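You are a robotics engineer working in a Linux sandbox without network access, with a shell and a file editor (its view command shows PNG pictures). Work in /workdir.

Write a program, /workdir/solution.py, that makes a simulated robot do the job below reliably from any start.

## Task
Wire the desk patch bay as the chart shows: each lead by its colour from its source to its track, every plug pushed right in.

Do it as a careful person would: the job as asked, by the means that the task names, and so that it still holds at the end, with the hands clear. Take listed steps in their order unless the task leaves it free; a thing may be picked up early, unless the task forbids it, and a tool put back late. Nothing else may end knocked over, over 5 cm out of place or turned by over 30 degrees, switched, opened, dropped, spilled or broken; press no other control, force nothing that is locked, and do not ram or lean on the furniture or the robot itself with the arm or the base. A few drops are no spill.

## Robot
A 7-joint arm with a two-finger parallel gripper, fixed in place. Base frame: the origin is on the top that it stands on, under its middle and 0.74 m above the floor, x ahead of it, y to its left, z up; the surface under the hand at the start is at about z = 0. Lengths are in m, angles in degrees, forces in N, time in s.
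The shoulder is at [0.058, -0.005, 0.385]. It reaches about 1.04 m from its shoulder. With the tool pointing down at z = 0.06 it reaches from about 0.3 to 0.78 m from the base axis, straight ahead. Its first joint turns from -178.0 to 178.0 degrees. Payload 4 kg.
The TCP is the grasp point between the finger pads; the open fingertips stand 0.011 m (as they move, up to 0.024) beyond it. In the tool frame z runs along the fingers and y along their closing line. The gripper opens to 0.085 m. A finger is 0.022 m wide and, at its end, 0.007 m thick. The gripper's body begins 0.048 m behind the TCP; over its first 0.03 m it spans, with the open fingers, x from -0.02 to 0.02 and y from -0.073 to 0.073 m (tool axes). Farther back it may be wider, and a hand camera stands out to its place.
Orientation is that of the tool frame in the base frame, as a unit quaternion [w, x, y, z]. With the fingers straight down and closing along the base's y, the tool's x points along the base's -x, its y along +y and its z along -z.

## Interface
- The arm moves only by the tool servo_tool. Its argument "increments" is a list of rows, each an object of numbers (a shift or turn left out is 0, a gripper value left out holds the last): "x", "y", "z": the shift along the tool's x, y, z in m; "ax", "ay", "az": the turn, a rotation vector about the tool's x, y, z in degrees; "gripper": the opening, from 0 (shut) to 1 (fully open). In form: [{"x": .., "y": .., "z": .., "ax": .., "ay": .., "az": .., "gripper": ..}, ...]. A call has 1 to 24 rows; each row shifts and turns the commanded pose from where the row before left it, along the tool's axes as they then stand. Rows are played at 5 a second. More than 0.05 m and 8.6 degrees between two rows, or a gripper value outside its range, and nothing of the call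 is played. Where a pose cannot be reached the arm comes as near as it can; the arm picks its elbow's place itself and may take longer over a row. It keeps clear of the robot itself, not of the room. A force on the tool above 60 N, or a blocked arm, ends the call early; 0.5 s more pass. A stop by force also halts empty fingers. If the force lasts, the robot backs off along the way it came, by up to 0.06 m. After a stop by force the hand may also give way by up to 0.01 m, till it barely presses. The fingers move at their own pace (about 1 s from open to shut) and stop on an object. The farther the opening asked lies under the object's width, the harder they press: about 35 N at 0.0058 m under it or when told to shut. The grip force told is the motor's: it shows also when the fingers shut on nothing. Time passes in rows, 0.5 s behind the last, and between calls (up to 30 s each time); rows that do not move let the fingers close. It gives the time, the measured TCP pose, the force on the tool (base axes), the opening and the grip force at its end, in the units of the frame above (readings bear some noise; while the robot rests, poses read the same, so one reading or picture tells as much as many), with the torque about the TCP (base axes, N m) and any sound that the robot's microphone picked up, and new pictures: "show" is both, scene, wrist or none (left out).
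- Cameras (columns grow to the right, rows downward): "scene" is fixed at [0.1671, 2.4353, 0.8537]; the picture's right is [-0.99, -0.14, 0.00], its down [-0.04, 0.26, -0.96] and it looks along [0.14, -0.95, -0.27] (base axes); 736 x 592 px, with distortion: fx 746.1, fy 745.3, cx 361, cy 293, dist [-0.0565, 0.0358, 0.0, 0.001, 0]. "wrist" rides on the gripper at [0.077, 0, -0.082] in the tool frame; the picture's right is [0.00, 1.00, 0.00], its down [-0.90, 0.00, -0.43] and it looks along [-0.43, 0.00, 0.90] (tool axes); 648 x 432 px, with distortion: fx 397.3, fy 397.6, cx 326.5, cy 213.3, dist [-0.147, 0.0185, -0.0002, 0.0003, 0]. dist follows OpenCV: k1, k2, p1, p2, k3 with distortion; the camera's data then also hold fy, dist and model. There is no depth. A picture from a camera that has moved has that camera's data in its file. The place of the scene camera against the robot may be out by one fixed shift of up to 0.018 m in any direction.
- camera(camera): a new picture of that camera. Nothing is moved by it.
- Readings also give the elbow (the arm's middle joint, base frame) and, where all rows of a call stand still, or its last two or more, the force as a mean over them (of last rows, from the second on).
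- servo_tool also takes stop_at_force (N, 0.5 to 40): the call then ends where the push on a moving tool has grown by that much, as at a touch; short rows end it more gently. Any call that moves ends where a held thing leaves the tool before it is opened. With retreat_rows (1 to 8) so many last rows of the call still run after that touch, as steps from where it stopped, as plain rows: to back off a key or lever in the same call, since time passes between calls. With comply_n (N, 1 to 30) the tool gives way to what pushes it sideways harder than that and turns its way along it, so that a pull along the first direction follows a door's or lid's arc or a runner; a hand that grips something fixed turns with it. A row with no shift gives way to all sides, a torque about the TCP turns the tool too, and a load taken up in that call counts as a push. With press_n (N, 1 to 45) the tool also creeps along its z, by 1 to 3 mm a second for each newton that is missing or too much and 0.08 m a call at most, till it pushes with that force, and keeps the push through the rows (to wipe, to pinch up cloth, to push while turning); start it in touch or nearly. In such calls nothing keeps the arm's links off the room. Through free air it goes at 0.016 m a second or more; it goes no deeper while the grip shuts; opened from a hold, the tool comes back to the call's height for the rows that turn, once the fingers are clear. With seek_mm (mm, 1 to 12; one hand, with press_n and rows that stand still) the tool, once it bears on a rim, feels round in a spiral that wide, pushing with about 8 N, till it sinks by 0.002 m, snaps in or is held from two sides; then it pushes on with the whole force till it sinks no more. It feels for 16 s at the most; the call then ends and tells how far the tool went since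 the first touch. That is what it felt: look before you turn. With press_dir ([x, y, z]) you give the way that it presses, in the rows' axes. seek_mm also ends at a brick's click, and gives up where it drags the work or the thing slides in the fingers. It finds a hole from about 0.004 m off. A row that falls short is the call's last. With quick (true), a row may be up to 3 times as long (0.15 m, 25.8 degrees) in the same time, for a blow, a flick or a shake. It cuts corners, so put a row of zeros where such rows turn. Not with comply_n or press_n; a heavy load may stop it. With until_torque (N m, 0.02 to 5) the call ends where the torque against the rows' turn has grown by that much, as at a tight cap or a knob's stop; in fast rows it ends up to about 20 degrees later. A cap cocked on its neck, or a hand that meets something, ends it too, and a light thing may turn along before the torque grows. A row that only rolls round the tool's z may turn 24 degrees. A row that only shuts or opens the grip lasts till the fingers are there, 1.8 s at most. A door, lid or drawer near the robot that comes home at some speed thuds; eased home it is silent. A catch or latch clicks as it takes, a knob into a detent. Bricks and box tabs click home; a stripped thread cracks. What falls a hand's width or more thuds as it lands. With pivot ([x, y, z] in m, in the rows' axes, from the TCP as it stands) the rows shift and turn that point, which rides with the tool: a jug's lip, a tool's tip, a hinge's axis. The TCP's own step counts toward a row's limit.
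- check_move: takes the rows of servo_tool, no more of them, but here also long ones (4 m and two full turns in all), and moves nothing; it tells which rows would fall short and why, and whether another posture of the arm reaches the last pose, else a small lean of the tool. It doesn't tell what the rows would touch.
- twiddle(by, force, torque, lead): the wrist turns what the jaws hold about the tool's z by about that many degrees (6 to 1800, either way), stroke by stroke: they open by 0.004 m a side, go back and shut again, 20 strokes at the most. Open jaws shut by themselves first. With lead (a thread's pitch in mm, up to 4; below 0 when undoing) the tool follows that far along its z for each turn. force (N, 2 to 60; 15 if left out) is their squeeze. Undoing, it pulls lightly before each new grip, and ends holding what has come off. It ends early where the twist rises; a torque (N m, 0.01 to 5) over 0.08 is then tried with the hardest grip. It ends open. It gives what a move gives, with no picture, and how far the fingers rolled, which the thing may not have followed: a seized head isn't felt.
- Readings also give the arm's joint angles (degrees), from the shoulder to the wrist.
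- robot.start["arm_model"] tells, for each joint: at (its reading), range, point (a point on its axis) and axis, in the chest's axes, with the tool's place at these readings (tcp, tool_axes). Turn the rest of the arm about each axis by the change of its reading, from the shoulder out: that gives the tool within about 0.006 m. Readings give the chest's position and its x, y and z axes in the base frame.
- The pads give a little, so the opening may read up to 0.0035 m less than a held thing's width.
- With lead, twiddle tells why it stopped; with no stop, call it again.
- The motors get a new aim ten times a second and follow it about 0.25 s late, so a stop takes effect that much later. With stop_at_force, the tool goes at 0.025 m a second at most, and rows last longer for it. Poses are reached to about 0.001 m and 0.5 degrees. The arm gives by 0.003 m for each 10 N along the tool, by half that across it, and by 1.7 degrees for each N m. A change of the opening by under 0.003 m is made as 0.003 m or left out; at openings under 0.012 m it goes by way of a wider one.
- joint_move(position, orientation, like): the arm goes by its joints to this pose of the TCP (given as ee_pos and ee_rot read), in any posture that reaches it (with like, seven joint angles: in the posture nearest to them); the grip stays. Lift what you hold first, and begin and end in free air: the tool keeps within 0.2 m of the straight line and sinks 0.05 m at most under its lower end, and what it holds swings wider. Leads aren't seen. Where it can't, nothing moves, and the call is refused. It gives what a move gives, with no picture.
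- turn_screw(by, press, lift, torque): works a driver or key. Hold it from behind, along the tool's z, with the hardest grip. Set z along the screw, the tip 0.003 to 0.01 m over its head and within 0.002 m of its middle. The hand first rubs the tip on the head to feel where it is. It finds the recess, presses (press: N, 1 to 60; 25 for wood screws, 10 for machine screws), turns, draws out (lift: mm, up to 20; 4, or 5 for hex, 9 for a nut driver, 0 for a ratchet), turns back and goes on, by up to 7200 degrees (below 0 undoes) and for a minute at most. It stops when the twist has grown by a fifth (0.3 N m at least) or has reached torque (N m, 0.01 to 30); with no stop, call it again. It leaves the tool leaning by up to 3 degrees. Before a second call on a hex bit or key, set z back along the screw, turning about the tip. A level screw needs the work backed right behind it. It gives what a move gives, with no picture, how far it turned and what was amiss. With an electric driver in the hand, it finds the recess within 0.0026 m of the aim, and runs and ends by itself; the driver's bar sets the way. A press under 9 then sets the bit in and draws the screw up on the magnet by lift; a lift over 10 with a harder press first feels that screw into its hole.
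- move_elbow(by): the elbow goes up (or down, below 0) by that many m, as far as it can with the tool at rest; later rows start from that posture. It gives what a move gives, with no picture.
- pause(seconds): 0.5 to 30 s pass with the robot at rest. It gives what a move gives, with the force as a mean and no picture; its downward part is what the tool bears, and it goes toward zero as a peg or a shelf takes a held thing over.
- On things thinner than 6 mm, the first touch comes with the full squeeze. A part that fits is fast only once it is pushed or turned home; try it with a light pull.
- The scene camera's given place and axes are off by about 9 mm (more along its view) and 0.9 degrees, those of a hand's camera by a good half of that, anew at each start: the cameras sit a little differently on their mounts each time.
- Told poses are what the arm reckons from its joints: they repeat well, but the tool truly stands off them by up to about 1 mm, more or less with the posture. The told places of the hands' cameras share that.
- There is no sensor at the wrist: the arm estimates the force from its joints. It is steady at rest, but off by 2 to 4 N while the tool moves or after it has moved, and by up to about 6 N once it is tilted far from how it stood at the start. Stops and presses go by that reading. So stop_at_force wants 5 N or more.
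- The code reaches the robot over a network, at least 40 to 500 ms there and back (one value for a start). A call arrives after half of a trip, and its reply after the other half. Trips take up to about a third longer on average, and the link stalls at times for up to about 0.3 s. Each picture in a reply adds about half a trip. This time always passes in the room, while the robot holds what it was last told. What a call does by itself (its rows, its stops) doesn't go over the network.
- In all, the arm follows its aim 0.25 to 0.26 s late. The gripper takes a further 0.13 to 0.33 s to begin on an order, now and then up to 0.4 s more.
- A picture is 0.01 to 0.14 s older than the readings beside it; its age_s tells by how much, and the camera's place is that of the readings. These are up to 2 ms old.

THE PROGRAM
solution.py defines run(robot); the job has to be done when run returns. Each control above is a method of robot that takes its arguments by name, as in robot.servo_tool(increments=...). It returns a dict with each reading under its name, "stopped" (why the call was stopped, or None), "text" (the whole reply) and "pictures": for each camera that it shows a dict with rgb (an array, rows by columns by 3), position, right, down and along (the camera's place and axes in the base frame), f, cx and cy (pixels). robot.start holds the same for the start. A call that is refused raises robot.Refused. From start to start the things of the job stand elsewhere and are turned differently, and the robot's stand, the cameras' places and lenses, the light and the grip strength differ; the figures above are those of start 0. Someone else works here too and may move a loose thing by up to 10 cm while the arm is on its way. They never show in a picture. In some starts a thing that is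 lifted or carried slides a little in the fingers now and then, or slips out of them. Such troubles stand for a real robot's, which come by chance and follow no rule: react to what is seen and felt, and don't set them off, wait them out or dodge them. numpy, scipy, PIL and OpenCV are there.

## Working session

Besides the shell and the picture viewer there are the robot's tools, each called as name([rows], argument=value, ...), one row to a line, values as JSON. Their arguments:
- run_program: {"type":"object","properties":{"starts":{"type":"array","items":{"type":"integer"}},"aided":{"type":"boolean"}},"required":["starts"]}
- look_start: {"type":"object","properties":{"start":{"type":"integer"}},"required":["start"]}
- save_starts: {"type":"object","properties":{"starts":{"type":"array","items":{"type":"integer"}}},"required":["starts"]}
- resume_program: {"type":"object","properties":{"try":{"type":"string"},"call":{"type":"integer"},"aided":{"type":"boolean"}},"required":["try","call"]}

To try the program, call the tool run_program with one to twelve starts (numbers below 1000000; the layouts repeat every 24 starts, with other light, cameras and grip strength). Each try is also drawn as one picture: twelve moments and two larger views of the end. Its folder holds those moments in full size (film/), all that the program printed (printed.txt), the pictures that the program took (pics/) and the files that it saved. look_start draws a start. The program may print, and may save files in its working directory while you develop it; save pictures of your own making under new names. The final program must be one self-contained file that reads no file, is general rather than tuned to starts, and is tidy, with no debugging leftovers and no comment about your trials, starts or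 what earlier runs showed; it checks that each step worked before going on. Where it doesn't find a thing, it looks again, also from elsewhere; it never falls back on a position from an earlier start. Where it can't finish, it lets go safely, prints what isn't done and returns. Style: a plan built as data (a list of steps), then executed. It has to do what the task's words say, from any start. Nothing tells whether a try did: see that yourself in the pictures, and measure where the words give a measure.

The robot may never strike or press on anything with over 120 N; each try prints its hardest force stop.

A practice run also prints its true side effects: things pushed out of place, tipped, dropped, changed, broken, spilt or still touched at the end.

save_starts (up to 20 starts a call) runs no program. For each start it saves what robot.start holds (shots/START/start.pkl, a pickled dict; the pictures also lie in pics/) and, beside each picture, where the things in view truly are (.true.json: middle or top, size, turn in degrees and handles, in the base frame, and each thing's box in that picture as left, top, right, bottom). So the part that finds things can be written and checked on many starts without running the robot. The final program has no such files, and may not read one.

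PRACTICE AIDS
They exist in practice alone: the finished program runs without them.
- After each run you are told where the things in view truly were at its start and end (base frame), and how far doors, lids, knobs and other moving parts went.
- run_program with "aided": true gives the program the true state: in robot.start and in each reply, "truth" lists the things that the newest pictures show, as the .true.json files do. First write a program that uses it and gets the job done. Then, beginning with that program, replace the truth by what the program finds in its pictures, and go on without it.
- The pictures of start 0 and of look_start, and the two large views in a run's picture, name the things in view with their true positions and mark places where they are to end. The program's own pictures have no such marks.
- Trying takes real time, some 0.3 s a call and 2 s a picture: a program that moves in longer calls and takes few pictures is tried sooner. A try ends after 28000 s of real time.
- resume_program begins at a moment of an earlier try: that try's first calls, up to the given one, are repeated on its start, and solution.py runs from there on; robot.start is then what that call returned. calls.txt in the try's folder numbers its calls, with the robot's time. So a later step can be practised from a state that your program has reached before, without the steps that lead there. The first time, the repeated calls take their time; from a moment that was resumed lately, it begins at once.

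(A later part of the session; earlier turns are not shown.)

```bash
cd /workdir && cat src/h_*.py
```

```text
# ---------------------------------------------------------------- grips and carries

OPEN = 0.028
RELEASE = 0.024
HOVER = 0.012
# By the row of a lead's first socket: the sense in which its cable has to curl so that its arch
# keeps off the sockets that are still to be filled.
CURL = {TRACK: 1, SOURCE: -1}
# By that sense: how far out and how askew the other plug comes to lie, and in which directions.
REST = {1: (0.235, -18.0), -1: (0.215, 25.0)}
REST_WAYS = {1: (245, 235, 255, 265, 275, 225), -1: (278, 268, 288, 258)}
# How it may lie off that: round the first plug, and turned by its springy cable.
REST_SPREAD = ((-10, 15), (0, 0), (0, 25), (10, 15))
LEAN = 45.0
PLUG_ANGLES = (30, 35, 40, 45, 50)
# Ways to carry a tethered plug: with the hand tilted or upright, and with the wrist first bent
# over the other way or not. That frees it where it would else run into the end of its range.
STYLES = ((False, False), (False, True), (True, False), (True, True))


def plug_bite(height):
    """How far the pads reach past a plug's axis: to the ground if that is near."""
    return max(height - 0.0006, 0.0057) if height < 0.014 else 0.008


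class Grip:
    """A tool pose that pinches a plug or a piece of cable, and what it costs."""

    def __init__(self, plug, side, angle, bite, flip=False, reach=0.0):
        """The hand comes from `side`, at `angle` to the plug, and reaches `bite` past its axis.

        A piece of cable is given as a plug too, with how far along the cable it is as `reach`.
        """
        sin, cos = np.sin(np.radians(angle)), np.cos(np.radians(angle))
        R = axes(plug.way * cos - side * sin, plug.way * sin + side * cos)
        corner = np.array([-PAD_HALF * np.sign(cos), 0.0, PAD_END])
        p = plug.at(-0.005 * np.sign(cos)) - side * bite - R @ corner
        self.pose = Pose(p, R * [-1, -1, 1] if flip else R)
        self.plug, self.side, self.angle, self.bite, self.flip = plug, side, angle, bite, flip
        self.held = plug.moved(self.pose.inverse())
        self.reach, self.radius = reach, CABLE_RADIUS if reach else PLUG_RADIUS
        self.cost, self.to_plugs = 0.0, None

    @property
    def before(self):
        return self.pose + (self.side * 0.04 - self.pose.R[:, 2] * 0.03)

    @property
    def lifted(self):
        return self.pose + UP * 0.06

    @property
    def drop_height(self):
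        """How high the held thing's middle is let go, with all of it just over the table."""
        return max(self.radius, self.bite) + 0.003 + TIP * abs(self.plug.way[2])

    def fitted(self, plug):
        """The same grip for a corrected plug."""
        side = UP if plug.middle[2] < 0.014 else self.side
        side = unit(side - plug.way * (side @ plug.way))
        bite = plug_bite(plug.middle[2]) if plug.middle[2] < 0.02 else self.bite
        return Grip(plug, side, self.angle, bite, self.flip)


def held_at(angle):
    """A plug in the tool's frame, as a grip at this angle takes it off the table."""
    return Grip(Plug(UP, heading(0.0)), UP, angle, plug_bite(PLUG_RADIUS)).held


def upright(held, facing, tip, lean=0.0, toward=None):
    """The tool's pose that holds a plug straight down, the fingers leaning toward `facing`.

    With lean, the plug's boot is tipped that way or `toward`, so that the cable hangs on that side.
    """
    R = (turn(np.cross(UP, facing if toward is None else toward), lean) @ axes(-UP, -facing)
         @ axes(held.way, np.array([1.0, 0.0, -1.0])).T)
    return Pose(tip - R @ held.at(TIP), R)


def wrapping(facing, way):
    """The cost of a cable that leaves the hand this way: behind the fingers it winds round them."""
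    return (np.maximum(between(facing, way) - 60, 0) / 30) ** 2


class Planner:
    """Chooses grips and paths.

    Its directions are in degrees round the bay: 0 is the end where the robot stands, 90 the back.
    """

    CELL = 0.005

    def __init__(self, room, sight):
        self.room, self.sight = room, sight
        self.joints, self.bay = room.arm.joints, sight.bay
        self.side = np.sign(self.bay.into(self.joints.shoulder)[0])
        self.known, self.shunned, self.tried_rests, self.tried_entries = {}, [], [], []
        self.taken = None

    def way(self, degrees):
        return (heading(degrees) * [self.side, 1, 1]) @ self.bay.R.T

    def spot(self, x, y):
        """The place on the table that is x toward the robot's end and y toward the back."""
        return flat(self.bay.p) + np.multiply.outer(x, self.way(0.0)) + np.multiply.outer(y, self.way(90.0))

    def mouth(self, socket):
        return self.bay.out(SOCKETS[socket])

    def nearness(self, socket):
        return self.side * socket[1], socket[0] == TRACK

    def curl(self, strand):
        """The sense in which a plug's cable curls, or 0 if it hardly does."""
        bearings = bearing(np.array([piece.way for piece in strand[6:] if piece.score > 0.5]).reshape(-1, 3))
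        turned = self.side * wrap(np.diff(bearings)).sum()
        return int(-np.sign(turned)) * (abs(turned) > 60)

    def map_table(self, views, but):
        ticks = np.arange(-0.75, 0.75, self.CELL)
        self.taken = ~self.sight.bare(views, level_grid(self.bay, ticks, ticks, 0.002 - BAY_HEIGHT), but)

    def clutter(self, points):
        """Whether anything but bare table is under these points."""
        cells = np.clip(np.rint((self.bay.into(points) + 0.75) / self.CELL), 0, len(self.taken) - 1)
        return self.taken[cells[..., 1].astype(int), cells[..., 0].astype(int)] | (
            PLATE.distance(flat(points) + UP * 0.08) < 0.03)

    def strip(self, start, way, length, width):
        """The share of a strip of the table that is not bare."""
        return self.clutter(level_grid(Pose(start, axes(UP, way)), np.arange(0.0, length, 0.007),
                                       np.arange(-width / 2, width / 2, 0.007))).mean()

    def crowding(self, p, R, gap, margin, but=None):
        """By pose: a cost for what is near the hand, and 100 or more for what is in its way."""
        room = self.room
        fingers, body = room.clearance(p, R, gap)
        pegs = room.distances(p, R, gap, [v for k, v in room.pegs.items() if k != but]).min(1) - PLUG_RADIUS
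        return (100.0 * ((fingers < margin) | (body < 0.008) | (pegs < 0.003))
                + ramp(body, 0.03, 0.008) + ramp(pegs, 0.012, 0.003) + room.brush(p, R, gap))

    def priced(self, grips, gap, views):
        """The grips that can be taken, the cheapest first."""
        if not grips:
            return []
        p, R = stacked([grip.pose for grip in grips])
        before = stacked([grip.before for grip in grips])[0]
        cost = np.maximum(self.joints.strain(p, R), self.joints.strain(before, R)) + [g.cost for g in grips]
        keep = np.argsort(cost)[:min(np.sum(cost < 100), 400)]
        if not len(keep):
            return []
        grips, p, R, before, cost = [grips[k] for k in keep], p[keep], R[keep], before[keep], cost[keep]
        cost += self.crowding(p, R, gap, 0.0003) + self.crowding(before, R, gap, 0.003) / 2
        tips = np.array([[(x, side * (gap / 2 + y), PAD_END) for x in (-PAD_HALF, 0.0, PAD_HALF)
                          for y in np.arange(-0.004, 0.0081, 0.002)] for side in (-1, 1)])
        tips = tips @ R.transpose(0, 2, 1)[:, None] + p[:, None, None]
        cost += 100.0 * (tips[..., 2].min((1, 2)) < -0.0015)
        if views:
            low = tips[..., 2] < 0.012
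            bare = np.any([self.sight.bare([view], flat(tips) + UP * 0.002) for view in views], 0)
            cost += 8 * ramp(np.max(np.sum(low & ~bare, 2) / (low.sum(2) + 0.1), 1), 0.0, 0.25)
        tethers = self.room.distances(p, R, gap, self.room.tethers.values())
        cost += np.sqrt(ramp(tethers, 0.004, -0.006).sum(1) + 1) - 1
        for failed in self.shunned:
            near = np.linalg.norm([grip.plug.middle - failed.plug.middle for grip in grips], axis=1) < 0.012
            cost += near * (2.5 + 2.0 * (R[:, :, 2] @ failed.pose.R[:, 2] > 0.9))
        for grip, value in zip(grips, cost):
            grip.cost = value
        return sorted((grip for grip in grips if grip.cost < 50), key=lambda grip: grip.cost)

    def around(self, plug, angles, flips, reach=0.0):
        """Yields grips from above on a plug, or on a piece of cable so far along it."""
        height = plug.middle[2] - self.sight.ground(plug.middle)
        bite = min(height + 0.001, 0.012) if reach else plug_bite(height)
        rolls = (0,) if height < 0.014 else range(-180, 180, 20)
        skews = range(-36, 37, 18) if reach and height < 0.014 else (0,)
        for roll, skew, angle, flip in itertools.product(rolls, skews, angles, flips):
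            part = Plug(plug.middle, turn(UP, skew) @ plug.way)
            grip = Grip(part, turn(part.way, roll) @ axes(part.way, UP + 1e-3)[:, 0], angle, bite, flip, reach)
            grip.cost = (skew / 36) ** 2 + 0.7 * flip * (angle > 90)
            if grip.pose.R[2, 2] < -0.3:
                yield grip

    def plug_grips(self, plug, views):
        return self.priced(list(self.around(plug, PLUG_ANGLES, (False,))), OPEN, views)

    def any_grips(self, plugs, strands, views, tethered=False):
        """Grips that are good enough to move a lead: on a plug from any side, or on the cable.

        The cable is best taken near a loose plug, or at its middle if both plugs are loose.
        """
        angles, flips = range(30, 151, 15), (False, True)
        on_plugs = [grip for plug in plugs for grip in self.around(plug, angles, flips)]
        on_cable, count = [], 15 if tethered else 17
        for plug, strand in zip(plugs, strands):
            for piece, reach in zip(strand[2:count:2], ALONG_CABLE[2::2]):
                near = tethered or reach < 0.1
                off = abs(reach - 0.05) + 0.04 * (not tethered) if near else abs(reach - 0.18)
                for grip in self.around(piece, angles, flips, reach) if piece.score > 1.5 else ():
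                    grip.cost += 1.5 + abs(grip.angle - 90) / 35 + 15 * off
                    grip.to_plugs = flat(np.mean([end.middle for end in ([plug] if near else plugs)], 0) - piece.middle)
                    on_cable.append(grip)
        grips = self.priced(on_plugs, OPEN, views) + self.priced(on_cable, OPEN, views)
        return sorted(grips, key=lambda grip: grip.cost)

    def entries(self, socket, held):
        """By direction that the fingers face: the cost of holding a plug over a socket."""
        facings = np.arange(0, 360, 5)
        p, R = stacked([upright(held, facing, self.mouth(socket)) for facing in self.way(facings)])
        cost = np.maximum(self.joints.strain(p - UP * SHAFT, R), self.joints.strain(p + UP * 0.06, R))
        cost += self.crowding(p - UP * SHAFT, R, RELEASE, 0.001, socket)
        cost += np.mean([self.crowding(p + UP * rise, R, RELEASE, 0.001, socket) for rise in (0.0, 0.04)], 0)
        sight_lines = np.linspace(self.mouth(socket) + UP * 0.01, p + R @ self.room.arm.lens.mount.p, 20)
        others = [*self.room.cords.values(), *(peg for other, peg in self.room.pegs.items() if other != socket)]
        cost += 1.2 * ramp(nearest(sight_lines, others).min(0), 0.016, 0.008)
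        for facing in (facing for tried, facing in self.tried_entries if tried == socket):
            cost += 2.5 * ramp(between(self.way(facings), facing), 35, 10)
        return dict(zip(facings.tolist(), cost))

    def recalled(self, work, *details):
        """The result of some work, kept until the room changes."""
        if (work, details) not in self.known:
            self.known[work, details] = work(*details)
        return self.known[work, details]

    def usual_entries(self, socket, angle):
        return self.entries(socket, held_at(angle))

    def carry_cost(self, held, path):
        """The cost of what is near the hand and its plug on a path, and of the arm's strain."""
        p, R = stacked(along_path(path, 0.03, 15))
        plug = held.at(np.linspace(0.0, TIP, 4)) @ R.transpose(0, 2, 1) + p[:, None]
        near = nearest(plug, self.room.cords.values()).min(1)
        return (self.crowding(p, R, 2 * PLUG_RADIUS, 0.003).max() + self.joints.strain(p, R).max()
                + ramp(near, 0.02, 0.005).sum() / 2)

    # ---- a lead's first plug

    def rest(self, socket, curl, degrees, reach=0.0):
        """A lead's second plug as it waits on the table, in this direction from the first.

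        With reach, it is the piece of its cable that is so far along.
        """
        out, skew = REST[curl]
        rise = 0.45 * max(reach - 0.03, 0.0)
        return Plug(flat(self.mouth(socket)) + self.way(degrees) * (out - 0.65 * reach) + UP * (PLUG_RADIUS + rise),
                    self.way(degrees + skew * (1 - 4 * reach)) - UP * min(10 * rise, 0.3))

    def patch(self, socket, curl, degrees):
        """Points on the table that should be bare for a plug to wait there."""
        rest = self.rest(socket, curl, degrees)
        return level_grid(Pose(flat(rest.middle), axes(UP, rest.way)), np.arange(-0.05, 0.07, 0.004),
                          np.arange(-0.044, 0.045, 0.004), CABLE_RADIUS)

    def second_cost(self, ends, curl, degrees, sprung):
        rest = self.rest(ends[0], curl, degrees)
        plans = self.to_second(Plug(rest.middle, turn(UP, -self.side * curl * sprung) @ rest.way), (), ends, 1)
        return min([plan[0] for plan in plans] + [35.0])

    def rest_costs(self, ends):
        """By (curl, direction) of a rest: the cost of going on from there, where the plug may lie a little off.

        The last lead may curl either way.
        """
        usual, last = CURL[ends[0][0]], len(self.room.pegs) >= 10
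        return {(curl, degrees): ((degrees - REST_WAYS[curl][0]) / 25) ** 2 + 2.0 * (curl != usual) + np.mean(
            [self.recalled(self.second_cost, ends, curl, degrees + off, sprung) for off, sprung in REST_SPREAD])
            for curl in (usual, -usual)[:1 + last] for degrees in REST_WAYS[curl]}

    def curls(self, ends):
        """The senses in which a lead may curl, the better one first."""
        rests = self.rest_costs(ends)
        good = [rest for rest in sorted(rests, key=rests.get) if rests[rest] < min(rests.values()) + 6]
        return list(dict.fromkeys(curl for curl, _ in good))

    def first_choices(self, ends, curl, entries):
        """(cost, direction of the rest, direction that the fingers face) for a lead's first plug."""
        rests, ahead = self.rest_costs(ends), 17.5 - 7.5 * curl
        least = min(rests.values())
        return [min(((rests[curl, degrees] - least) / 2 + cost + (wrap(facing + ahead - degrees) / 35) ** 2,
                     degrees, facing) for facing, cost in entries.items()) for degrees in REST_WAYS[curl]]

    def laying(self, held, socket, curl, degrees, facing):
        """(cost, path) that draw the dangling plug along the table to its rest, and end over the socket."""
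        mouth = self.mouth(socket)
        degrees += 4.0 + 18.0 * curl
        for start, rise in itertools.product((0, 1, 2), (0.0, 0.035)):
            first = degrees + curl * (90 + 10 * curl - 25 * start)
            toward = degrees + curl * (135 + 10 * curl - 8 * start)
            out = self.way(degrees) * (0.3 - 0.01 * curl) - self.way(toward - 73 * curl) * 0.083
            # Each stop: the shares of the way in and of the hand's turn, the height and the lean.
            stops = ((-0.25, 0.0, 0.32, LEAN), (-0.25, 0.0, 0.27, LEAN), (0.0, 0.0, 0.09, LEAN),
                     (0.45, 0.4, 0.075 + rise, 40), (0.9, 1.0, 0.06 + rise, 24))
            path = [upright(held, self.way(first + (facing - first) * turned), flat(mouth) + out * (1 - part) + UP * z,
                            lean, self.way(toward + (facing - toward) * turned)) for part, turned, z, lean in stops]
            yield (0.4 * start + 20 * rise,
                   self.room.eased(path[:3]) + path[3:] + [upright(held, self.way(facing), mouth + UP * HOVER)])

    def to_first(self, ends, curl, angle, held=None):
        """(cost, rest, facing, path) for a lead's first plug, the cheapest first."""
        socket, plans = ends[0], []
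        entries = self.entries(socket, held) if held else self.recalled(self.usual_entries, socket, angle)
        held = held or held_at(angle)
        for cost, degrees, facing in self.first_choices(ends, curl, entries):
            cost += 30 * self.clutter(self.patch(socket, curl, degrees)).mean()
            for extra, path in self.laying(held, socket, curl, degrees, facing):
                plans.append((cost + extra + self.carry_cost(held, path[:-1]), self.rest(socket, curl, degrees),
                              self.way(facing), path))
        plans.sort(key=lambda plan: plan[0])
        return list(itertools.islice((plan for plan in plans if plan[0] < 50 and self.joints.manage(plan[3])), 3))

    # ---- a lead's second plug

    def descent(self, held, mouth, facing, top, aside, lean):
        """From the carrying height down beside a socket, and in from the side as the plug comes upright."""
        beside = mouth - facing * aside
        return [*self.room.eased([upright(held, facing, flat(beside) + UP * top, lean),
                                  upright(held, facing, flat(beside) + UP * min(top - 0.02, 0.12), lean / 3)]),
                upright(held, facing, beside + UP * (HOVER + 0.008), aside * 200),
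                upright(held, facing, mouth + UP * HOVER)]

    def orbits(self, start, goal, anchor, height, style, reach=0.0):
        """(cost, path) that take a tethered plug round its anchor toward goal; see STYLES.

        The cost is mostly that of the twist that this puts into the cable.
        """
        anchor, (tilted, bent_over) = flat(self.mouth(anchor)), style
        first, last = flat(start.p) - anchor, flat(goal.p) - anchor
        height = min(height, 0.32 - reach)
        widest = min(np.interp(height, (0.14, 0.26), (0.2, 0.12)), np.sqrt((0.28 - reach) ** 2 - (height - 0.09) ** 2))
        radii = (min(np.linalg.norm(first), widest), widest * 0.8, min(np.linalg.norm(last), widest))
        yaw = bearing(start.R[:, 1]) + 90
        turned = wrap(bearing(goal.R[:, 1]) + 90 - bearing(last) - yaw + bearing(first))
        swing, shares = wrap(bearing(last) - bearing(first)), np.arange(6) / 6
        for swing in [swing] + [swing - 360 * np.sign(swing)] * bool(abs(swing) > 120):
            places = anchor + heading(bearing(first) + swing * shares) * np.interp(shares, (0, 0.4, 1), radii)[:, None]
            places[:, 2] = np.maximum(height - 0.04 * (shares == 0), start.p[2])
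            lift, skip = [start + (UP * 0.04 - unit(first) * 0.01)], 0
            if bent_over:
                skip = 1 + np.sum(np.linalg.norm(flat(places[:2] - self.joints.shoulder), axis=1) < 0.36)
                lift += [Pose(places[skip - 1], start.R), *self.joints.bent_over(Pose(places[skip - 1], start.R))]
            path = []
            for t, place in zip(shares[skip:], places[skip:]):
                down = unit(lift[-1].R[:, 2] * (1 - t) + goal.R[:, 2] * t) if tilted else -UP
                path.append(Pose(place, turn(np.cross(down, UP), between(down, -UP))
                                 @ axes(-UP, heading(yaw + (swing + turned) * t))))
            yield ((turned - swing) / 120) ** 2 + 0.5 * tilted + 0.5 * bent_over, lift + self.room.eased(path)

    def crossings(self, grip, ends, facing):
        """Yields (cost, path) that take a tethered plug over the cables to its socket, the best first."""
        for style in STYLES:
            options = []
            for top, aside in itertools.product((0.1, 0.135, 0.17, 0.205), (0.04, 0.01)):
                lean = max(grip.angle - 35, 10) if style[0] else LEAN
                descent = self.descent(grip.held, self.mouth(ends[1]), facing, top, aside, lean)
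                for cost, path in self.orbits(grip.pose, descent[0], ends[0], top + 0.045, style):
                    cost += self.carry_cost(grip.held, path + descent[:3]) + 8 * top - 20 * aside
                    options.append((cost, path + descent))
            yield from (option for option in sorted(options, key=lambda option: option[0])[:2] if option[0] < 50)

    def to_second(self, plug, views, ends, count=5):
        """(cost, grip, facing, path) for a lead's second plug, the cheapest first."""
        first, second = ends
        home = self.mouth(first) - self.mouth(second)
        inward = self.way(90.0 if second[0] == TRACK else 270.0)
        pairs = []
        for grip in self.plug_grips(plug, views):
            entries = [(cost + wrapping(self.way(degrees), home) + between(self.way(degrees), inward) / 45, degrees)
                       for degrees, cost in self.recalled(self.usual_entries, second, grip.angle).items()]
            grip.cost += wrapping(np.cross(UP, grip.pose.R[:, 1]), flat(plug.middle - self.mouth(first)))
            pairs += [(grip.cost + cost + abs(grip.angle - 40) / 30, grip, self.way(degrees))
                      for cost, degrees in sorted(entries)[:7:3] if cost < 30]
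        plans = []
        for cost, grip, facing in sorted(pairs, key=lambda pair: pair[0])[:4 + 4 * count]:
            options = []
            for extra, path in self.crossings(grip, ends, facing):
                whole = [grip.before, grip.pose, *path]
                if self.joints.manage(whole):
                    easy = self.joints.manage(whole, COMFORT)
                    options.append((cost + extra + 6 * (not easy), grip, facing, path))
                    if easy:
                        break
            plans += sorted(options, key=lambda plan: plan[0])[:1]
            if len(plans) == count:
                break
        return sorted(plans, key=lambda plan: plan[0])

    def returns(self, start, grip, ends):
        """Paths that lay a tethered plug at a rest, the cheapest first."""
        anchor, options, rests = ends[0], [], self.rest_costs(ends)
        for (curl, degrees), there in rests.items():
            rest = self.rest(anchor, curl, degrees, grip.reach)
            laid = Grip(rest, axes(rest.way, UP)[:, 0], grip.angle, 0.0, grip.flip).pose + UP * 0.002
            above = laid + (UP * 0.05 - flat(rest.way) * 0.02)
            there += 5 * sum(np.linalg.norm(laid.p - place) < 0.03 for place in self.tried_rests) - min(rests.values())
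            for height, style in itertools.product((0.12, 0.17, 0.23), STYLES[:3]):
                for cost, path in self.orbits(start, laid, anchor, height, style, grip.reach):
                    path += [above, laid]
                    options.append((there + cost / 3 + self.carry_cost(grip.held, path) + 4 * height, path))
        return [path for cost, path in sorted(options, key=lambda option: option[0]) if cost < 70]

    # ---- a whole lead

    def lanes(self, grip, aside=False):
        """Paths that set a gripped lead down as it lay, where a plug is then easily taken.

        With aside, it has to be off the part of the table where second plugs wait.
        """
        ahead, span = (grip.to_plugs, np.linalg.norm(grip.to_plugs)) if grip.reach else (grip.plug.way, 0.0)
        ends = self.spot(*np.meshgrid(np.arange(-0.48, 0.49, 0.04), np.arange(-0.32, 0.17, 0.03))).reshape(-1, 3)
        ends = ends[~self.clutter(ends[:, None] + 0.05 * heading(np.arange(0.0, 360.0, 30.0))).any(1)]
        front = Box((-0.21, -0.33, -0.1), (0.16, -0.1, 0.1), Pose(self.spot(0, 0), self.bay.R * [self.side, 1, 1]))
        lanes = []
        for way in self.way(np.arange(0.0, 360.0, 15.0)):
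            spin = turn(UP, bearing(way) - bearing(ahead))
            laid = Pose(spin @ (grip.pose.p - grip.plug.middle) + UP * grip.drop_height - way * span,
                        spin @ grip.pose.R)
            down = [laid + (way * max(span, 0.13) + UP * z) for z in (0.35, 0.3 - span / 2)] + [laid]
            later = [Grip(Plug(UP * PLUG_RADIUS, turn(UP, skew) @ way), UP, 40, 0.0057) for skew in (-20, 20)]
            poses = down + [grip.pose for grip in later] + [grip.before for grip in later]
            strain = np.max([self.joints.strain(ends + q.p, np.tile(q.R, (len(ends), 1, 1))) for q in poses], 0)
            for end, cost in zip(ends[strain < 4], strain[strain < 4]):
                cost += 30 * self.strip(end + way * 0.07, -way, 0.27, 0.13) + between(way, self.way(210.0)) / 60
                cost += np.linalg.norm(end - self.spot(-0.1, -0.23)) / 0.2
                cost += aside * 60 * ramp(front.distance(end - np.outer((-0.05, 0.06, 0.17), way)), 0.04, -0.06).mean()
                lanes.append((cost, [pose + end for pose in poses]))
        lanes = [(cost + self.crowding(*stacked(poses), OPEN, 0.0003).max(), poses[:3])
                 for cost, poses in sorted(lanes, key=lambda lane: lane[0])[:150]]
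        return [path for cost, path in sorted(lanes, key=lambda lane: lane[0]) if cost < 50]
```

```bash
cd /workdir && head -300 src/i_*.py
```

```text
# ---------------------------------------------------------------- the job

SHOULDER = TIP + BARREL - SHAFT
# The fingertips' lowest edge while the hand holds a plug upright, in the tool's frame.
CORNER = np.array([PAD_HALF, 0.0, PAD_END])


class Job:
    def __init__(self, robot):
        self.arm = Arm(robot)
        self.room = Room(self.arm)
        self.views = []
        self.bay = self.sight = self.planner = self.holding = None
        self.wiring, self.last_seen, self.proud = {}, {}, {}
        self.has_room = set()

    # ---- looking

    def look(self):
        self.views = self.views[-39:] + [self.arm.look()]
        return self.views[-1]

    def look_round(self, target, distance, elevations, count):
        """Pictures of target from several sides."""
        views = []
        for _ in range(count):
            views += filter(None, [self.look_at(target, (distance, distance * 1.2), elevations, views)])
        return views

    def map_table(self, colour):
        """Notes where the table is bare, but for this lead and for what hangs over it."""
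        views = [view for view in self.views if view.camera.p[2] > 0.2][-16:]
        self.planner.map_table(views, [colour, *self.room.cords])

    def survey_the_cables(self):
        room, views = self.room, self.look_round(self.bay.out((0.0, -0.04, 0.03)), 0.38, (45, 60, 80), 4)
        room.cords.clear()
        room.tethers.clear()
        for colour in self.wiring:
            if self.plugged(colour):
                (room.tethers if self.plugged(colour) == 1 else room.cords)[colour] = self.sight.cable(views, colour)
        self.planner.known.clear()

    def look_at(self, target, distances, elevations, unlike=()):
        """A picture of target from another side than those in unlike, or None."""
        mount = self.arm.lens.mount
        sides = [view.camera.p - target for view in unlike]
        poses = [pose for pose in self.room.viewpoints(target, distances, elevations)
                 if all(between((pose @ mount).p - target, side) > 25 for side in sides)]
        if len(sides) > 1:
            poses.sort(key=lambda pose: abs(between((pose @ mount).p - target, np.cross(*sides[-2:])) - 90) < 18)
        for pose in poses[:12:3]:
            if self.room.travel(pose):
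                return self.look()
        return None

    def find_the_bay(self):
        arm, foot = self.arm, flat(self.arm.joints.shoulder)
        arm.open_to(OPEN)
        first = bearing(arm.pose.p - foot) / 2
        for reach, swing in itertools.product((0.33, 0.5, 0.2), (0, 35, -35, 70, -70)):
            way = heading(first + swing)
            if self.room.travel(arm.aimed(foot + way * 0.4 + UP * 0.62, foot + way * reach, way)):
                self.bay = find_bay(self.look())
                if self.bay:
                    return
        raise Halted("the patch bay was not found")

    def read_the_chart(self):
        self.look_at(self.bay.p, (0.5,), (70, 85), self.views[-1:])
        self.bay = facing_front(calibrate(self.arm.lens, self.views, self.bay)[0], self.views)
        tried = []
        for flip in (0, 0, 0, 180, 180, 180):
            bay = Pose(self.bay.p, turn(UP, flip) @ self.bay.R)
            target, mount = bay.out((0.0, 0.3, 0.12)), self.arm.lens.mount
            poses = [pose for pose in self.room.viewpoints(target, (0.45, 0.55), (50, 65))
                     if between(flat(target - (pose @ mount).p), bay.R[:, 1]) < 50 and pose.p[2] > 0.35
                     and abs(pose.R[:, 1] @ bay.R[:, 0]) > 0.75
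                     and all(pose.angle_to(other) > 20 for other in tried)]
            if not any(self.room.travel(pose) for pose in poses[:4]):
                continue
            tried.append(self.arm.pose)
            found = find_chart(self.look(), bay)
            grey = table_grey(self.views, bay)
            self.wiring = found and read_chart(self.views[-1], found[1], grey)
            if self.wiring:
                self.bay = bay
                self.room.solids.update(chart_solids(found[0]))
                self.room.add_bay(bay)
                self.sight = Sight(bay, self.room, grey)
                return
        raise Halted("the chart could not be read")

    def measure_the_bay(self):
        """Takes close pictures with the hand turned and tilted, to fix the sockets and the camera."""
        arm, views = self.arm, []
        poses = self.room.viewpoints(self.bay.p, (0.26,), (50, 65, 85))
        while poses and len(views) < 6:
            apart = [min([pose.angle_to(view.tool) for view in views] + [70]) for pose in poses]
            pose = poses.pop(int(np.argmax(np.array(apart) - 0.15 * np.arange(len(poses)))))
            if self.room.travel(pose):
                views.append(self.look())
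        self.bay, count = calibrate(arm.lens, views, self.bay)
        if count < 24:
            raise Halted("too few sockets were seen")
        self.room.add_bay(self.bay)
        self.sight.bay = self.bay
        self.planner = Planner(self.room, self.sight)

    def look_over_table(self):
        places = ((-0.33, -0.1), (0.0, -0.2), (0.33, -0.05))
        views = [self.look_at(self.planner.spot(x, y), (0.55,), (55, 70, 85)) for x, y in places]
        return list(filter(None, views))

    def survey_the_table(self):
        views = self.look_over_table()
        for colour in self.wiring:
            plugs = self.sight.plugs(views, colour, self.is_loose)
            if plugs:
                self.last_seen[colour] = np.mean([plug.middle for plug in plugs], 0)

    def ends(self, colour):
        """A lead's two sockets, the one that is nearer to the robot first."""
        return tuple(sorted(zip((TRACK, SOURCE), self.wiring[colour]), key=self.planner.nearness, reverse=True))

    def order(self):
        """The leads from the far end of the bay on, so that the arm need not reach over any."""
        return sorted(self.wiring, key=lambda colour: self.planner.nearness(self.ends(colour)[0]))

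    def plugged(self, colour):
        return sum(socket in self.room.pegs for socket in self.ends(colour))

    def is_loose(self, place):
        """Whether a plug there would be a loose one on the table or the bay."""
        x, y, _ = self.bay.into(place)
        return abs(x) < 0.75 and -0.45 < y < 0.35 and all(
            np.linalg.norm(points[2] - place) > 0.018 for points in self.room.pegs.values())

    def find(self, colour):
        """The loose plugs of a colour that two close pictures agree on; searches if need be."""
        places = [self.last_seen[colour]] if colour in self.last_seen else []
        sweep = [self.bay.out((x, y, -BAY_HEIGHT)) for y in (-0.15, 0.1) for x in (0.0, -0.35, 0.35)]
        while places or sweep:
            if not places:
                view = self.look_at(sweep.pop(0), (0.5,), (55, 70, 85))
                places = [plug.middle for plug in self.sight.plugs([view], colour, self.is_loose)] if view else []
                continue
            place, views = places.pop(0), []
            for _ in range(4):
                views += filter(None, [self.look_at(place, (0.3, 0.36), (45, 60, 75, 88), views)])
                plugs = self.sight.plugs(views, colour, self.is_loose) if views else []
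                sure = [plug for plug in plugs if sum(self.sight.shows(view, colour, plug) for view in views) > 1]
                if plugs:
                    place = self.last_seen[colour] = np.mean([plug.at(-0.03) for plug in sure or plugs], 0)
                if len(sure) >= (1 if len(views) > 2 else 2 - self.plugged(colour)):
                    return sure, views
                if len(views) > 1 and not plugs:
                    break
        raise Halted(f"no loose {colour} plug was found")

    def trace(self, colour, plugs, views):
        """The cable from each plug on; adds pictures to the views until they show most of it."""
        middle = np.mean([plug.at(-0.08) for plug in plugs], 0)
        for last in (False, False, True):
            strands = [self.sight.strand(views, colour, plug) for plug in plugs]
            if last or np.mean([piece.score > 1.5 for strand in strands for piece in strand]) > 0.8:
                return strands
            views += filter(None, [self.look_at(middle, (0.38, 0.44), (55, 70, 85), views[-2:])])

    # ---- handling

    def take(self, colour, grip, views, then=()):
        """Closes in on a grip by eye and pinches there; None if the arm can't get there."""
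        arm = self.arm
        if not self.room.travel(grip.before, [grip.pose, *then]):
            return None
        self.planner.shunned.append(grip)
        grip = self.checked(colour, grip, views)
        if grip is None:
            raise Halted(f"the {colour} lead is not where it was")
        arm.move([grip.pose + grip.side * 0.016], step=0.015)
        grip = self.checked(colour, grip, self.views[-1:]) or grip
        free = arm.force
        arm.move([grip.pose + grip.side * 0.012, grip.pose], step=0.006)
        arm.move([grip.pose])
        if arm.force[2] - free[2] > 12:
            raise Halted("the fingers came down on something")
        arm.open_to(0.0)
        if not (-0.0037 if grip.reach else -0.0015) < arm.gap - 2 * grip.radius < 0.002:
            raise Halted(f"the fingers shut to {arm.gap * 1000:.1f} mm")
        self.planner.shunned.pop()
        grip.held = grip.plug.moved(arm.pose.inverse())
        self.holding = colour, grip
        return grip

    def checked(self, colour, grip, views):
        """The grip as a new picture from close by corrects it; None if that doesn't show the lead."""
        view = self.look()
        if grip.reach:
            across = grip.plug.middle + np.outer(np.arange(-0.009, 0.0091, 0.001), grip.pose.R[:, 1])
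            if self.sight.read(view, colour, across)[:, 0].max() > 0.4:
                return grip
        else:
            for others in (views, []):
                plug = self.sight.settle([*others, view, view], colour, grip.plug)
                if self.sight.shows(view, colour, plug):
                    return grip.fitted(plug)
        return None

    def measure_held(self, doubt):
        """Looks how the plug lies between the pads."""
        colour, grip = self.holding
        view = self.look()
        if self.arm.gap < PLUG_RADIUS:
            raise Halted(f"the {colour} plug has slipped out")
        grip.held = in_hand(view, grip.held, doubt)
        return grip.held

    def let_go(self):
        """Opens the fingers and draws the hand back and up."""
        arm, self.holding = self.arm, None
        arm.open_to(RELEASE)
        arm.shift(-0.03 * arm.pose.R[:, 2], 0.015)
        arm.shift(UP * 0.06 - 0.04 * arm.pose.R[:, 2], 0.025)
        arm.open_to(OPEN)

    def pick_up(self, colour, views, choices):
        """Lifts a lead by the first of the (grip, path) choices that the arm can do; returns that grip."""
        routed = [(grip, self.room.onward(grip, path)) for grip, path in choices]
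        for grip, then in [choice for choice in routed if choice[1]] + [(g, [g.lifted]) for g, _ in routed[:2]]:
            if self.take(colour, grip, views, then):
                self.arm.move([self.holding[1].lifted], step=0.02)
                return grip
        return None

    def fetch(self, colour, aside=False):
        """Takes a lead any way it can, and lays it where a plug can be gripped for its socket."""
        self.look_over_table()
        plugs, views = self.find(colour)
        strands = self.trace(colour, plugs, views)
        self.map_table(colour)
        grips = self.planner.any_grips(plugs, strands, views)
        for grip in grips[:2] + grips[2:20:5]:
            lanes = self.planner.lanes(grip, aside)
            if self.pick_up(colour, views, [(grip, lane) for lane in lanes[:4]]):
                return self.lay_down(colour, grip, lanes)
        raise Halted(f"the {colour} lead can't be reached")

    def lay_down(self, colour, grip, lanes):
        for lane in lanes[:8]:
            if self.room.travel(lane[0], lane[1:], DANGLE):
                self.arm.servo([{}] * 8)
                self.arm.move(lane[1:], step=0.015)
                self.last_seen[colour] = flat(lane[0 if grip.reach else -1].p)
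                return self.let_go()
        raise Halted(f"there is no way to a free place for the {colour} lead")

    def lay_back(self, colour, paths):
        """Lays the held plug of a lead whose other one is plugged in down at its rest."""
        for path in paths[:20]:
            if self.arm.can_follow(path):
                self.arm.move(path, step=0.02, angle=6)
                self.planner.tried_rests.append(path[-1].p)
                self.last_seen[colour] = flat(path[-1].p)
                return self.let_go()
        raise Halted(f"there is no way back to the {colour} plug's rest")

    def put_down(self):
        """Frees the hand after a step that did not work; a held lead is laid down first."""
        arm = self.arm
        if self.holding and self.arm.servo([{}])["finger_gap"] > CABLE_RADIUS / 2:
            colour, grip = self.holding
            try:
                if self.plugged(colour):
                    return self.lay_back(colour, self.planner.returns(arm.pose, grip, self.ends(colour)))
                self.map_table(colour)
                return self.lay_down(colour, grip, self.planner.lanes(grip))
            except Halted:
                arm.shift(UP * min(0.07 - arm.pose.p[2], 0.0), 0.02, stop_at_force=8)
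        self.let_go()

    def recover(self):
        """Gets ready for another try after a step that did not work."""
        for action in (self.put_down, self.survey_the_cables)[:1 + bool(self.room.pegs)]:
            with contextlib.suppress(Halted, self.arm.robot.Refused):
                action()

    def make_room(self, colour):
        """Moves other leads off the place where this one's second plug is to wait."""
        ends, planner = self.ends(colour), self.planner
        view = self.look_at(planner.spot(-0.05, -0.2), (0.5,), (65, 85))
        others = [other for other in self.wiring if view and other != colour and not self.plugged(other)]
        choices, curl = [], CURL[ends[0][0]]
        for cost, degrees, _ in planner.first_choices(ends, curl, planner.usual_entries(ends[0], 40)):
            patch = planner.patch(ends[0], curl, degrees)
            litter = [other for other in others if self.sight.read(view, other, patch)[..., 0].mean() > 0.006]
            choices.append((cost + 2 * len(litter), litter))
        for other in min(choices)[1]:
            self.fetch(other, aside=True)
```

```bash
cd /workdir && tail -n +301 src/i_*.py
```

```text
        self.has_room.add(colour)

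    def first_end(self, colour):
        """Puts one of a lead's plugs into the nearer socket, and lays the other one down in front."""
        ends, planner = self.ends(colour), self.planner
        for attempt in range(4):
            plugs, views = self.find(colour)
            strands = self.trace(colour, plugs, views)
            self.map_table(colour)
            curls, plans = planner.curls(ends), []
            for plug, strand in zip(plugs, strands):
                curl = planner.curl(strand)
                if curl in curls or attempt > 2:
                    curl = curl if curl in curls else curls[0]
                    plans += [(grip.cost + plan[0] + ((grip.angle - 38) / 12) ** 2, curl, grip, plan[3])
                              for grip in planner.plug_grips(plug, views)[:6] if grip.cost < 5 + 3 * attempt
                              for plan in planner.to_first(ends, curl, grip.angle)[:1]]
            plans.sort(key=lambda plan: plan[0])
            taken = self.pick_up(colour, views, [plan[2:] for plan in plans[:4]])
            if not taken:
                self.fetch(colour)
                continue
            curl = next(plan[1] for plan in plans if plan[2] is taken)
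            for _, rest, facing, path in planner.to_first(ends, curl, None, self.measure_held(2.0)):
                if self.room.travel(path[0], [*path[1:], path[-1] + UP * -0.04], DANGLE):
                    self.arm.servo([{}] * 12)
                    self.measure_held(1.0)
                    self.last_seen[colour] = rest.middle
                    self.arm.move(path[1:], step=0.015, angle=6)
                    return self.insert(ends[0], facing)
            raise Halted(f"there is no way to the {colour} lead's first socket")
        raise Halted(f"the {colour} plugs can't be gripped")

    def second_end(self, colour):
        """Takes a lead's other plug over to its socket, by way of a better place if it lies awkwardly."""
        ends = self.ends(colour)
        for slack in (8, 14, 50):
            (plug, *_), views = self.find(colour)
            plans = self.planner.to_second(plug, views, ends)
            limit = min(self.planner.rest_costs(ends).values()) + slack
            if self.carry_over(colour, [plan for plan in plans if plan[0] < limit], views):
                return
            if not self.straighten(colour, plug, views):
                if self.carry_over(colour, plans, views):
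                    return
                break
        raise Halted(f"the second {colour} plug can't be gripped")

    def carry_over(self, colour, plans, views):
        """Puts a lead's second plug in by the first of the plans that the arm can do."""
        arm, ends = self.arm, self.ends(colour)
        for _, planned, facing, path in plans:
            if self.take(colour, planned, views, [*path, path[-1] + UP * -0.04]):
                arm.move(path[:1], step=0.015)
                change = upright(planned.held, facing, UP).inverse() @ upright(self.measure_held(2.0), facing, UP)
                others = (path for _, path in self.planner.crossings(planned, ends, facing))
                for path in itertools.chain([path], others):
                    path = path[1:-4] + [pose @ change for pose in path[-4:]]
                    if arm.joints.track(arm.angles, [arm.pose, *path, path[-1] + UP * -0.04]):
                        arm.move(path, step=0.02, angle=6)
                        self.insert(ends[1], facing)
                        return True
                self.planner.tried_entries.append((ends[1], facing))
                raise Halted(f"there is no way to the {colour} lead's second socket")
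        return False

    def straighten(self, colour, plug, views):
        """Takes a lead's second plug, or the cable near it, any way it can and lays it at a rest."""
        grips = self.planner.any_grips([plug], self.trace(colour, [plug], views), views, tethered=True)
        for grip in grips[:4] + grips[4:100:6]:
            paths = self.planner.returns(grip.pose, grip, self.ends(colour))
            paths = [path for path in paths[:4] + paths[4:16:3]
                     if self.arm.joints.manage([grip.before, grip.pose, *path])]
            if paths and self.take(colour, grip, views, paths[0]):
                self.lay_back(colour, paths)
                return True
        return False

    def press(self, force, **options):
        """Pushes straight down with a force."""
        down = (-UP @ self.arm.pose.R).tolist()
        self.arm.servo([{}] * 10, press_n=min(force, 45.0), press_dir=down, **options)

    def push(self, forces, free):
        """Pushes down harder and harder, giving way sideways in between, and eases off."""
        for force in forces:
            self.arm.shift(flat(self.arm.force - free) / 3000)
            self.press(force + free[2])
        self.ease_off(free)

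    def ease_off(self, free):
        for _ in range(5):
            load = self.arm.force - free
            if load[2] < 4:
                return
            self.arm.shift(load / 2500)

    def aim(self, socket, facing):
        """Brings the held plug's tip over a socket, by pictures of both; returns the socket's mouth."""
        arm = self.arm
        for slack in (3, 3, 4, 5):
            mouth, held, view = self.bay.out(SOCKETS[socket]), self.measure_held(0.7), self.views[-1]
            pixel = ring_centre(view, self.bay, SOCKETS[socket], 0.003)
            if pixel is not None:
                ray = unit(view.rays(pixel))
                mouth = view.camera.p + ray * ((mouth - view.camera.p) @ ray)
            hover = upright(held, facing, mouth + UP * HOVER)
            settled = max(1000 * np.linalg.norm(hover.p - arm.pose.p), hover.angle_to(arm.pose)) < slack
            arm.move([hover], step=0.006, angle=4)
            if settled:
                return mouth
        raise Halted("the plug can't be made out between the fingers")

    def clear_socket(self, socket, facing):
        """Aims at a socket, and pushes cables off it by a circle with the plug's tip; returns its mouth."""
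        mouth = self.aim(socket, facing)
        for radius in (0.0105, 0.018) if self.room.pegs else ():
            low = upright(self.holding[1].held, facing, mouth + UP * 0.0015)
            circle = [low + way * radius for way in heading(bearing(facing) + np.arange(0.0, 400.0, 30.0))]
            self.arm.move([low, *circle, low + UP * (HOVER - 0.0015)], step=0.006)
            mouth = self.aim(socket, facing)
            if not self.sight.littered(self.views[-1], [*self.room.cords, *self.room.tethers], mouth):
                break
        return mouth

    def enter(self, facing, mouth):
        """Lowers the held plug into a socket, feeling for it if need be; the force in free air if it is in."""
        arm = self.arm
        entry = upright(self.holding[1].held, facing, mouth + UP * 0.003)
        arm.move([entry], step=0.006)
        arm.move([entry])
        free = arm.force
        arm.shift(UP * -0.012, 0.003, stop_at_force=6)
        if arm.pose.p[2] > entry.p[2] - 0.009:
            self.press(10, seek_mm=5)
        if arm.pose.p[2] < entry.p[2] - 0.009:
            return free
        self.ease_off(free)
        arm.move([entry + UP * (HOVER - 0.003)], step=0.006)
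        return None

    def insert(self, socket, facing):
        colour, grip = self.holding
        self.planner.tried_entries.append((socket, facing))
        for attempt in range(3):
            mouth = self.aim(socket, facing) if attempt else self.clear_socket(socket, facing)
            free = self.enter(facing, mouth)
            if free is not None:
                break
        else:
            raise Halted(f"the {colour} plug did not find its socket")
        self.push((14, 23), free)
        self.holding = None
        self.room.pegs[socket] = mouth + PEG
        self.proud[socket] = upright(grip.held, facing, mouth - UP * SHAFT)
        self.planner.tried_rests.clear()
        self.push_home(colour, socket)

    def push_home(self, colour, socket):
        """Looks at a standing plug and, while it is not home, pushes it down by its shoulder."""
        arm, mouth, R = self.arm, self.room.pegs[socket][0], self.proud[socket].R
        foot = Pose(mouth - R @ CORNER, R)
        arm.open_to(RELEASE)
        for count, force in enumerate((29, 33, 42, 44, None)):
            proud = self.sight.stands_proud(self.look(), colour, mouth)
            if proud is None:
                proud = self.feel(socket, foot) or 0.002 * (count < 3)
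            if proud < 0.001:
                del self.proud[socket]
                self.let_go()
                return self.survey_the_cables()
            if force is None:
                raise Halted(f"the {colour} plug did not go home")
            if count and abs(proud - 2 * CABLE_RADIUS) < 0.0018:
                self.comb(foot)
            self.pinch_over(foot, proud + 0.001)
            self.push((0.6 * force, force), arm.force)
            arm.open_to(RELEASE)

    def pinch_over(self, foot, proud):
        """Shuts the fingers just over the shoulder of a plug that stands so far out of its socket."""
        above = foot + UP * (SHOULDER + proud + 0.002)
        self.arm.move([self.arm.pose + UP * 0.005, above], step=0.01)
        self.arm.move([above])
        return self.arm.open_to(0.0)["finger_gap"]

    def feel(self, socket, foot):
        """How far a plug stands out of its socket, roughly, by where the fingers find its boot."""
        for proud in (0.0, 0.005, 0.011, 0.017, 0.022):
            gap = self.pinch_over(foot, proud)
            self.arm.open_to(RELEASE)
            if gap < 0.004 and not proud:
                del self.room.pegs[socket], self.proud[socket]
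                raise Halted("the socket is empty")
            if gap < 0.0105:
                break
        return proud

    def comb(self, foot):
        """Scrapes the fingertips away from a plug's foot, to draw out a cable from under its collar."""
        arm, ahead = self.arm, unit(flat(foot.R[:, 2]))
        for way, gap in ((ahead, RELEASE), (-ahead, RELEASE), (ahead / 5, 0.04)):
            arm.open_to(0.017)
            arm.move([foot + (UP * 0.01 - way * 0.004)], step=0.01)
            arm.shift(UP * -0.0095, 0.003, stop_at_force=6)
            arm.shift(way * 0.024, 0.004, stop_at_force=18)
            arm.open_to(gap)
            arm.shift(UP * 0.012)
        arm.open_to(RELEASE)

    def mend(self, colour):
        """Goes back to the plugs of a lead that stand proud, and pushes them home."""
        for socket in self.unseated(colour):
            pose = self.proud[socket] + UP * 0.005
            way_in = [pose + (UP * 0.06 - 0.07 * pose.R[:, 2]), pose + -0.03 * pose.R[:, 2], pose]
            if not any(self.room.travel(way_in[0] + UP * rise, way_in) for rise in (0.0, 0.06, 0.12)):
                raise Halted(f"there is no way to the {colour} plug")
            self.arm.open_to(RELEASE)
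            self.arm.move(way_in, step=0.01)
            self.push_home(colour, socket)

    def unseated(self, colour):
        return [socket for socket in self.ends(colour) if socket in self.proud]


# ---------------------------------------------------------------- the plan

# A step is tried while it is ready and not yet done, so many times at the most.
Step = namedtuple("Step", "title action done ready tries", defaults=(lambda: True, 2))
ROUNDS = 3


def preparation(job):
    return [Step("find the patch bay", job.find_the_bay, lambda: job.bay),
            Step("read the chart", job.read_the_chart, lambda: job.wiring, lambda: job.bay),
            Step("measure the sockets", job.measure_the_bay, lambda: job.planner, lambda: job.wiring),
            Step("look over the leads", job.survey_the_table, lambda: job.last_seen, lambda: job.planner)]


def lead_steps(job, colour):
    def has(count):
        return lambda: job.plugged(colour) >= count

    mend = Step(f"push the {colour} plugs home", partial(job.mend, colour), lambda: not job.unseated(colour))
    return [Step(f"make room for the {colour} lead", partial(job.make_room, colour), lambda: colour in job.has_room
                 or job.plugged(colour)),
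            Step(f"put in the first {colour} plug", partial(job.first_end, colour), has(1), tries=5),
            mend,
            Step(f"put in the second {colour} plug", partial(job.second_end, colour), has(2), has(1), 6),
            mend]


def execute(job, plan):
    """Goes through the steps of a plan; returns those that are left undone, with the reason if there is one."""
    reasons = {}
    for step in plan * ROUNDS:
        for _ in range(step.tries):
            if step.done() or not step.ready():
                break
            try:
                step.action()
            except (Halted, job.arm.robot.Refused) as error:
                reasons[step.title] = f": {error}"
                job.recover()
    return {step.title: reasons.get(step.title, "") for step in plan if not step.done()}


def run(robot):
    job = Job(robot)
    undone = execute(job, preparation(job))
    if job.planner:
        undone = execute(job, [step for colour in job.order() for step in lead_steps(job, colour)])
    for title, reason in undone.items():
        print(f"Not done: {title}{reason}")
```

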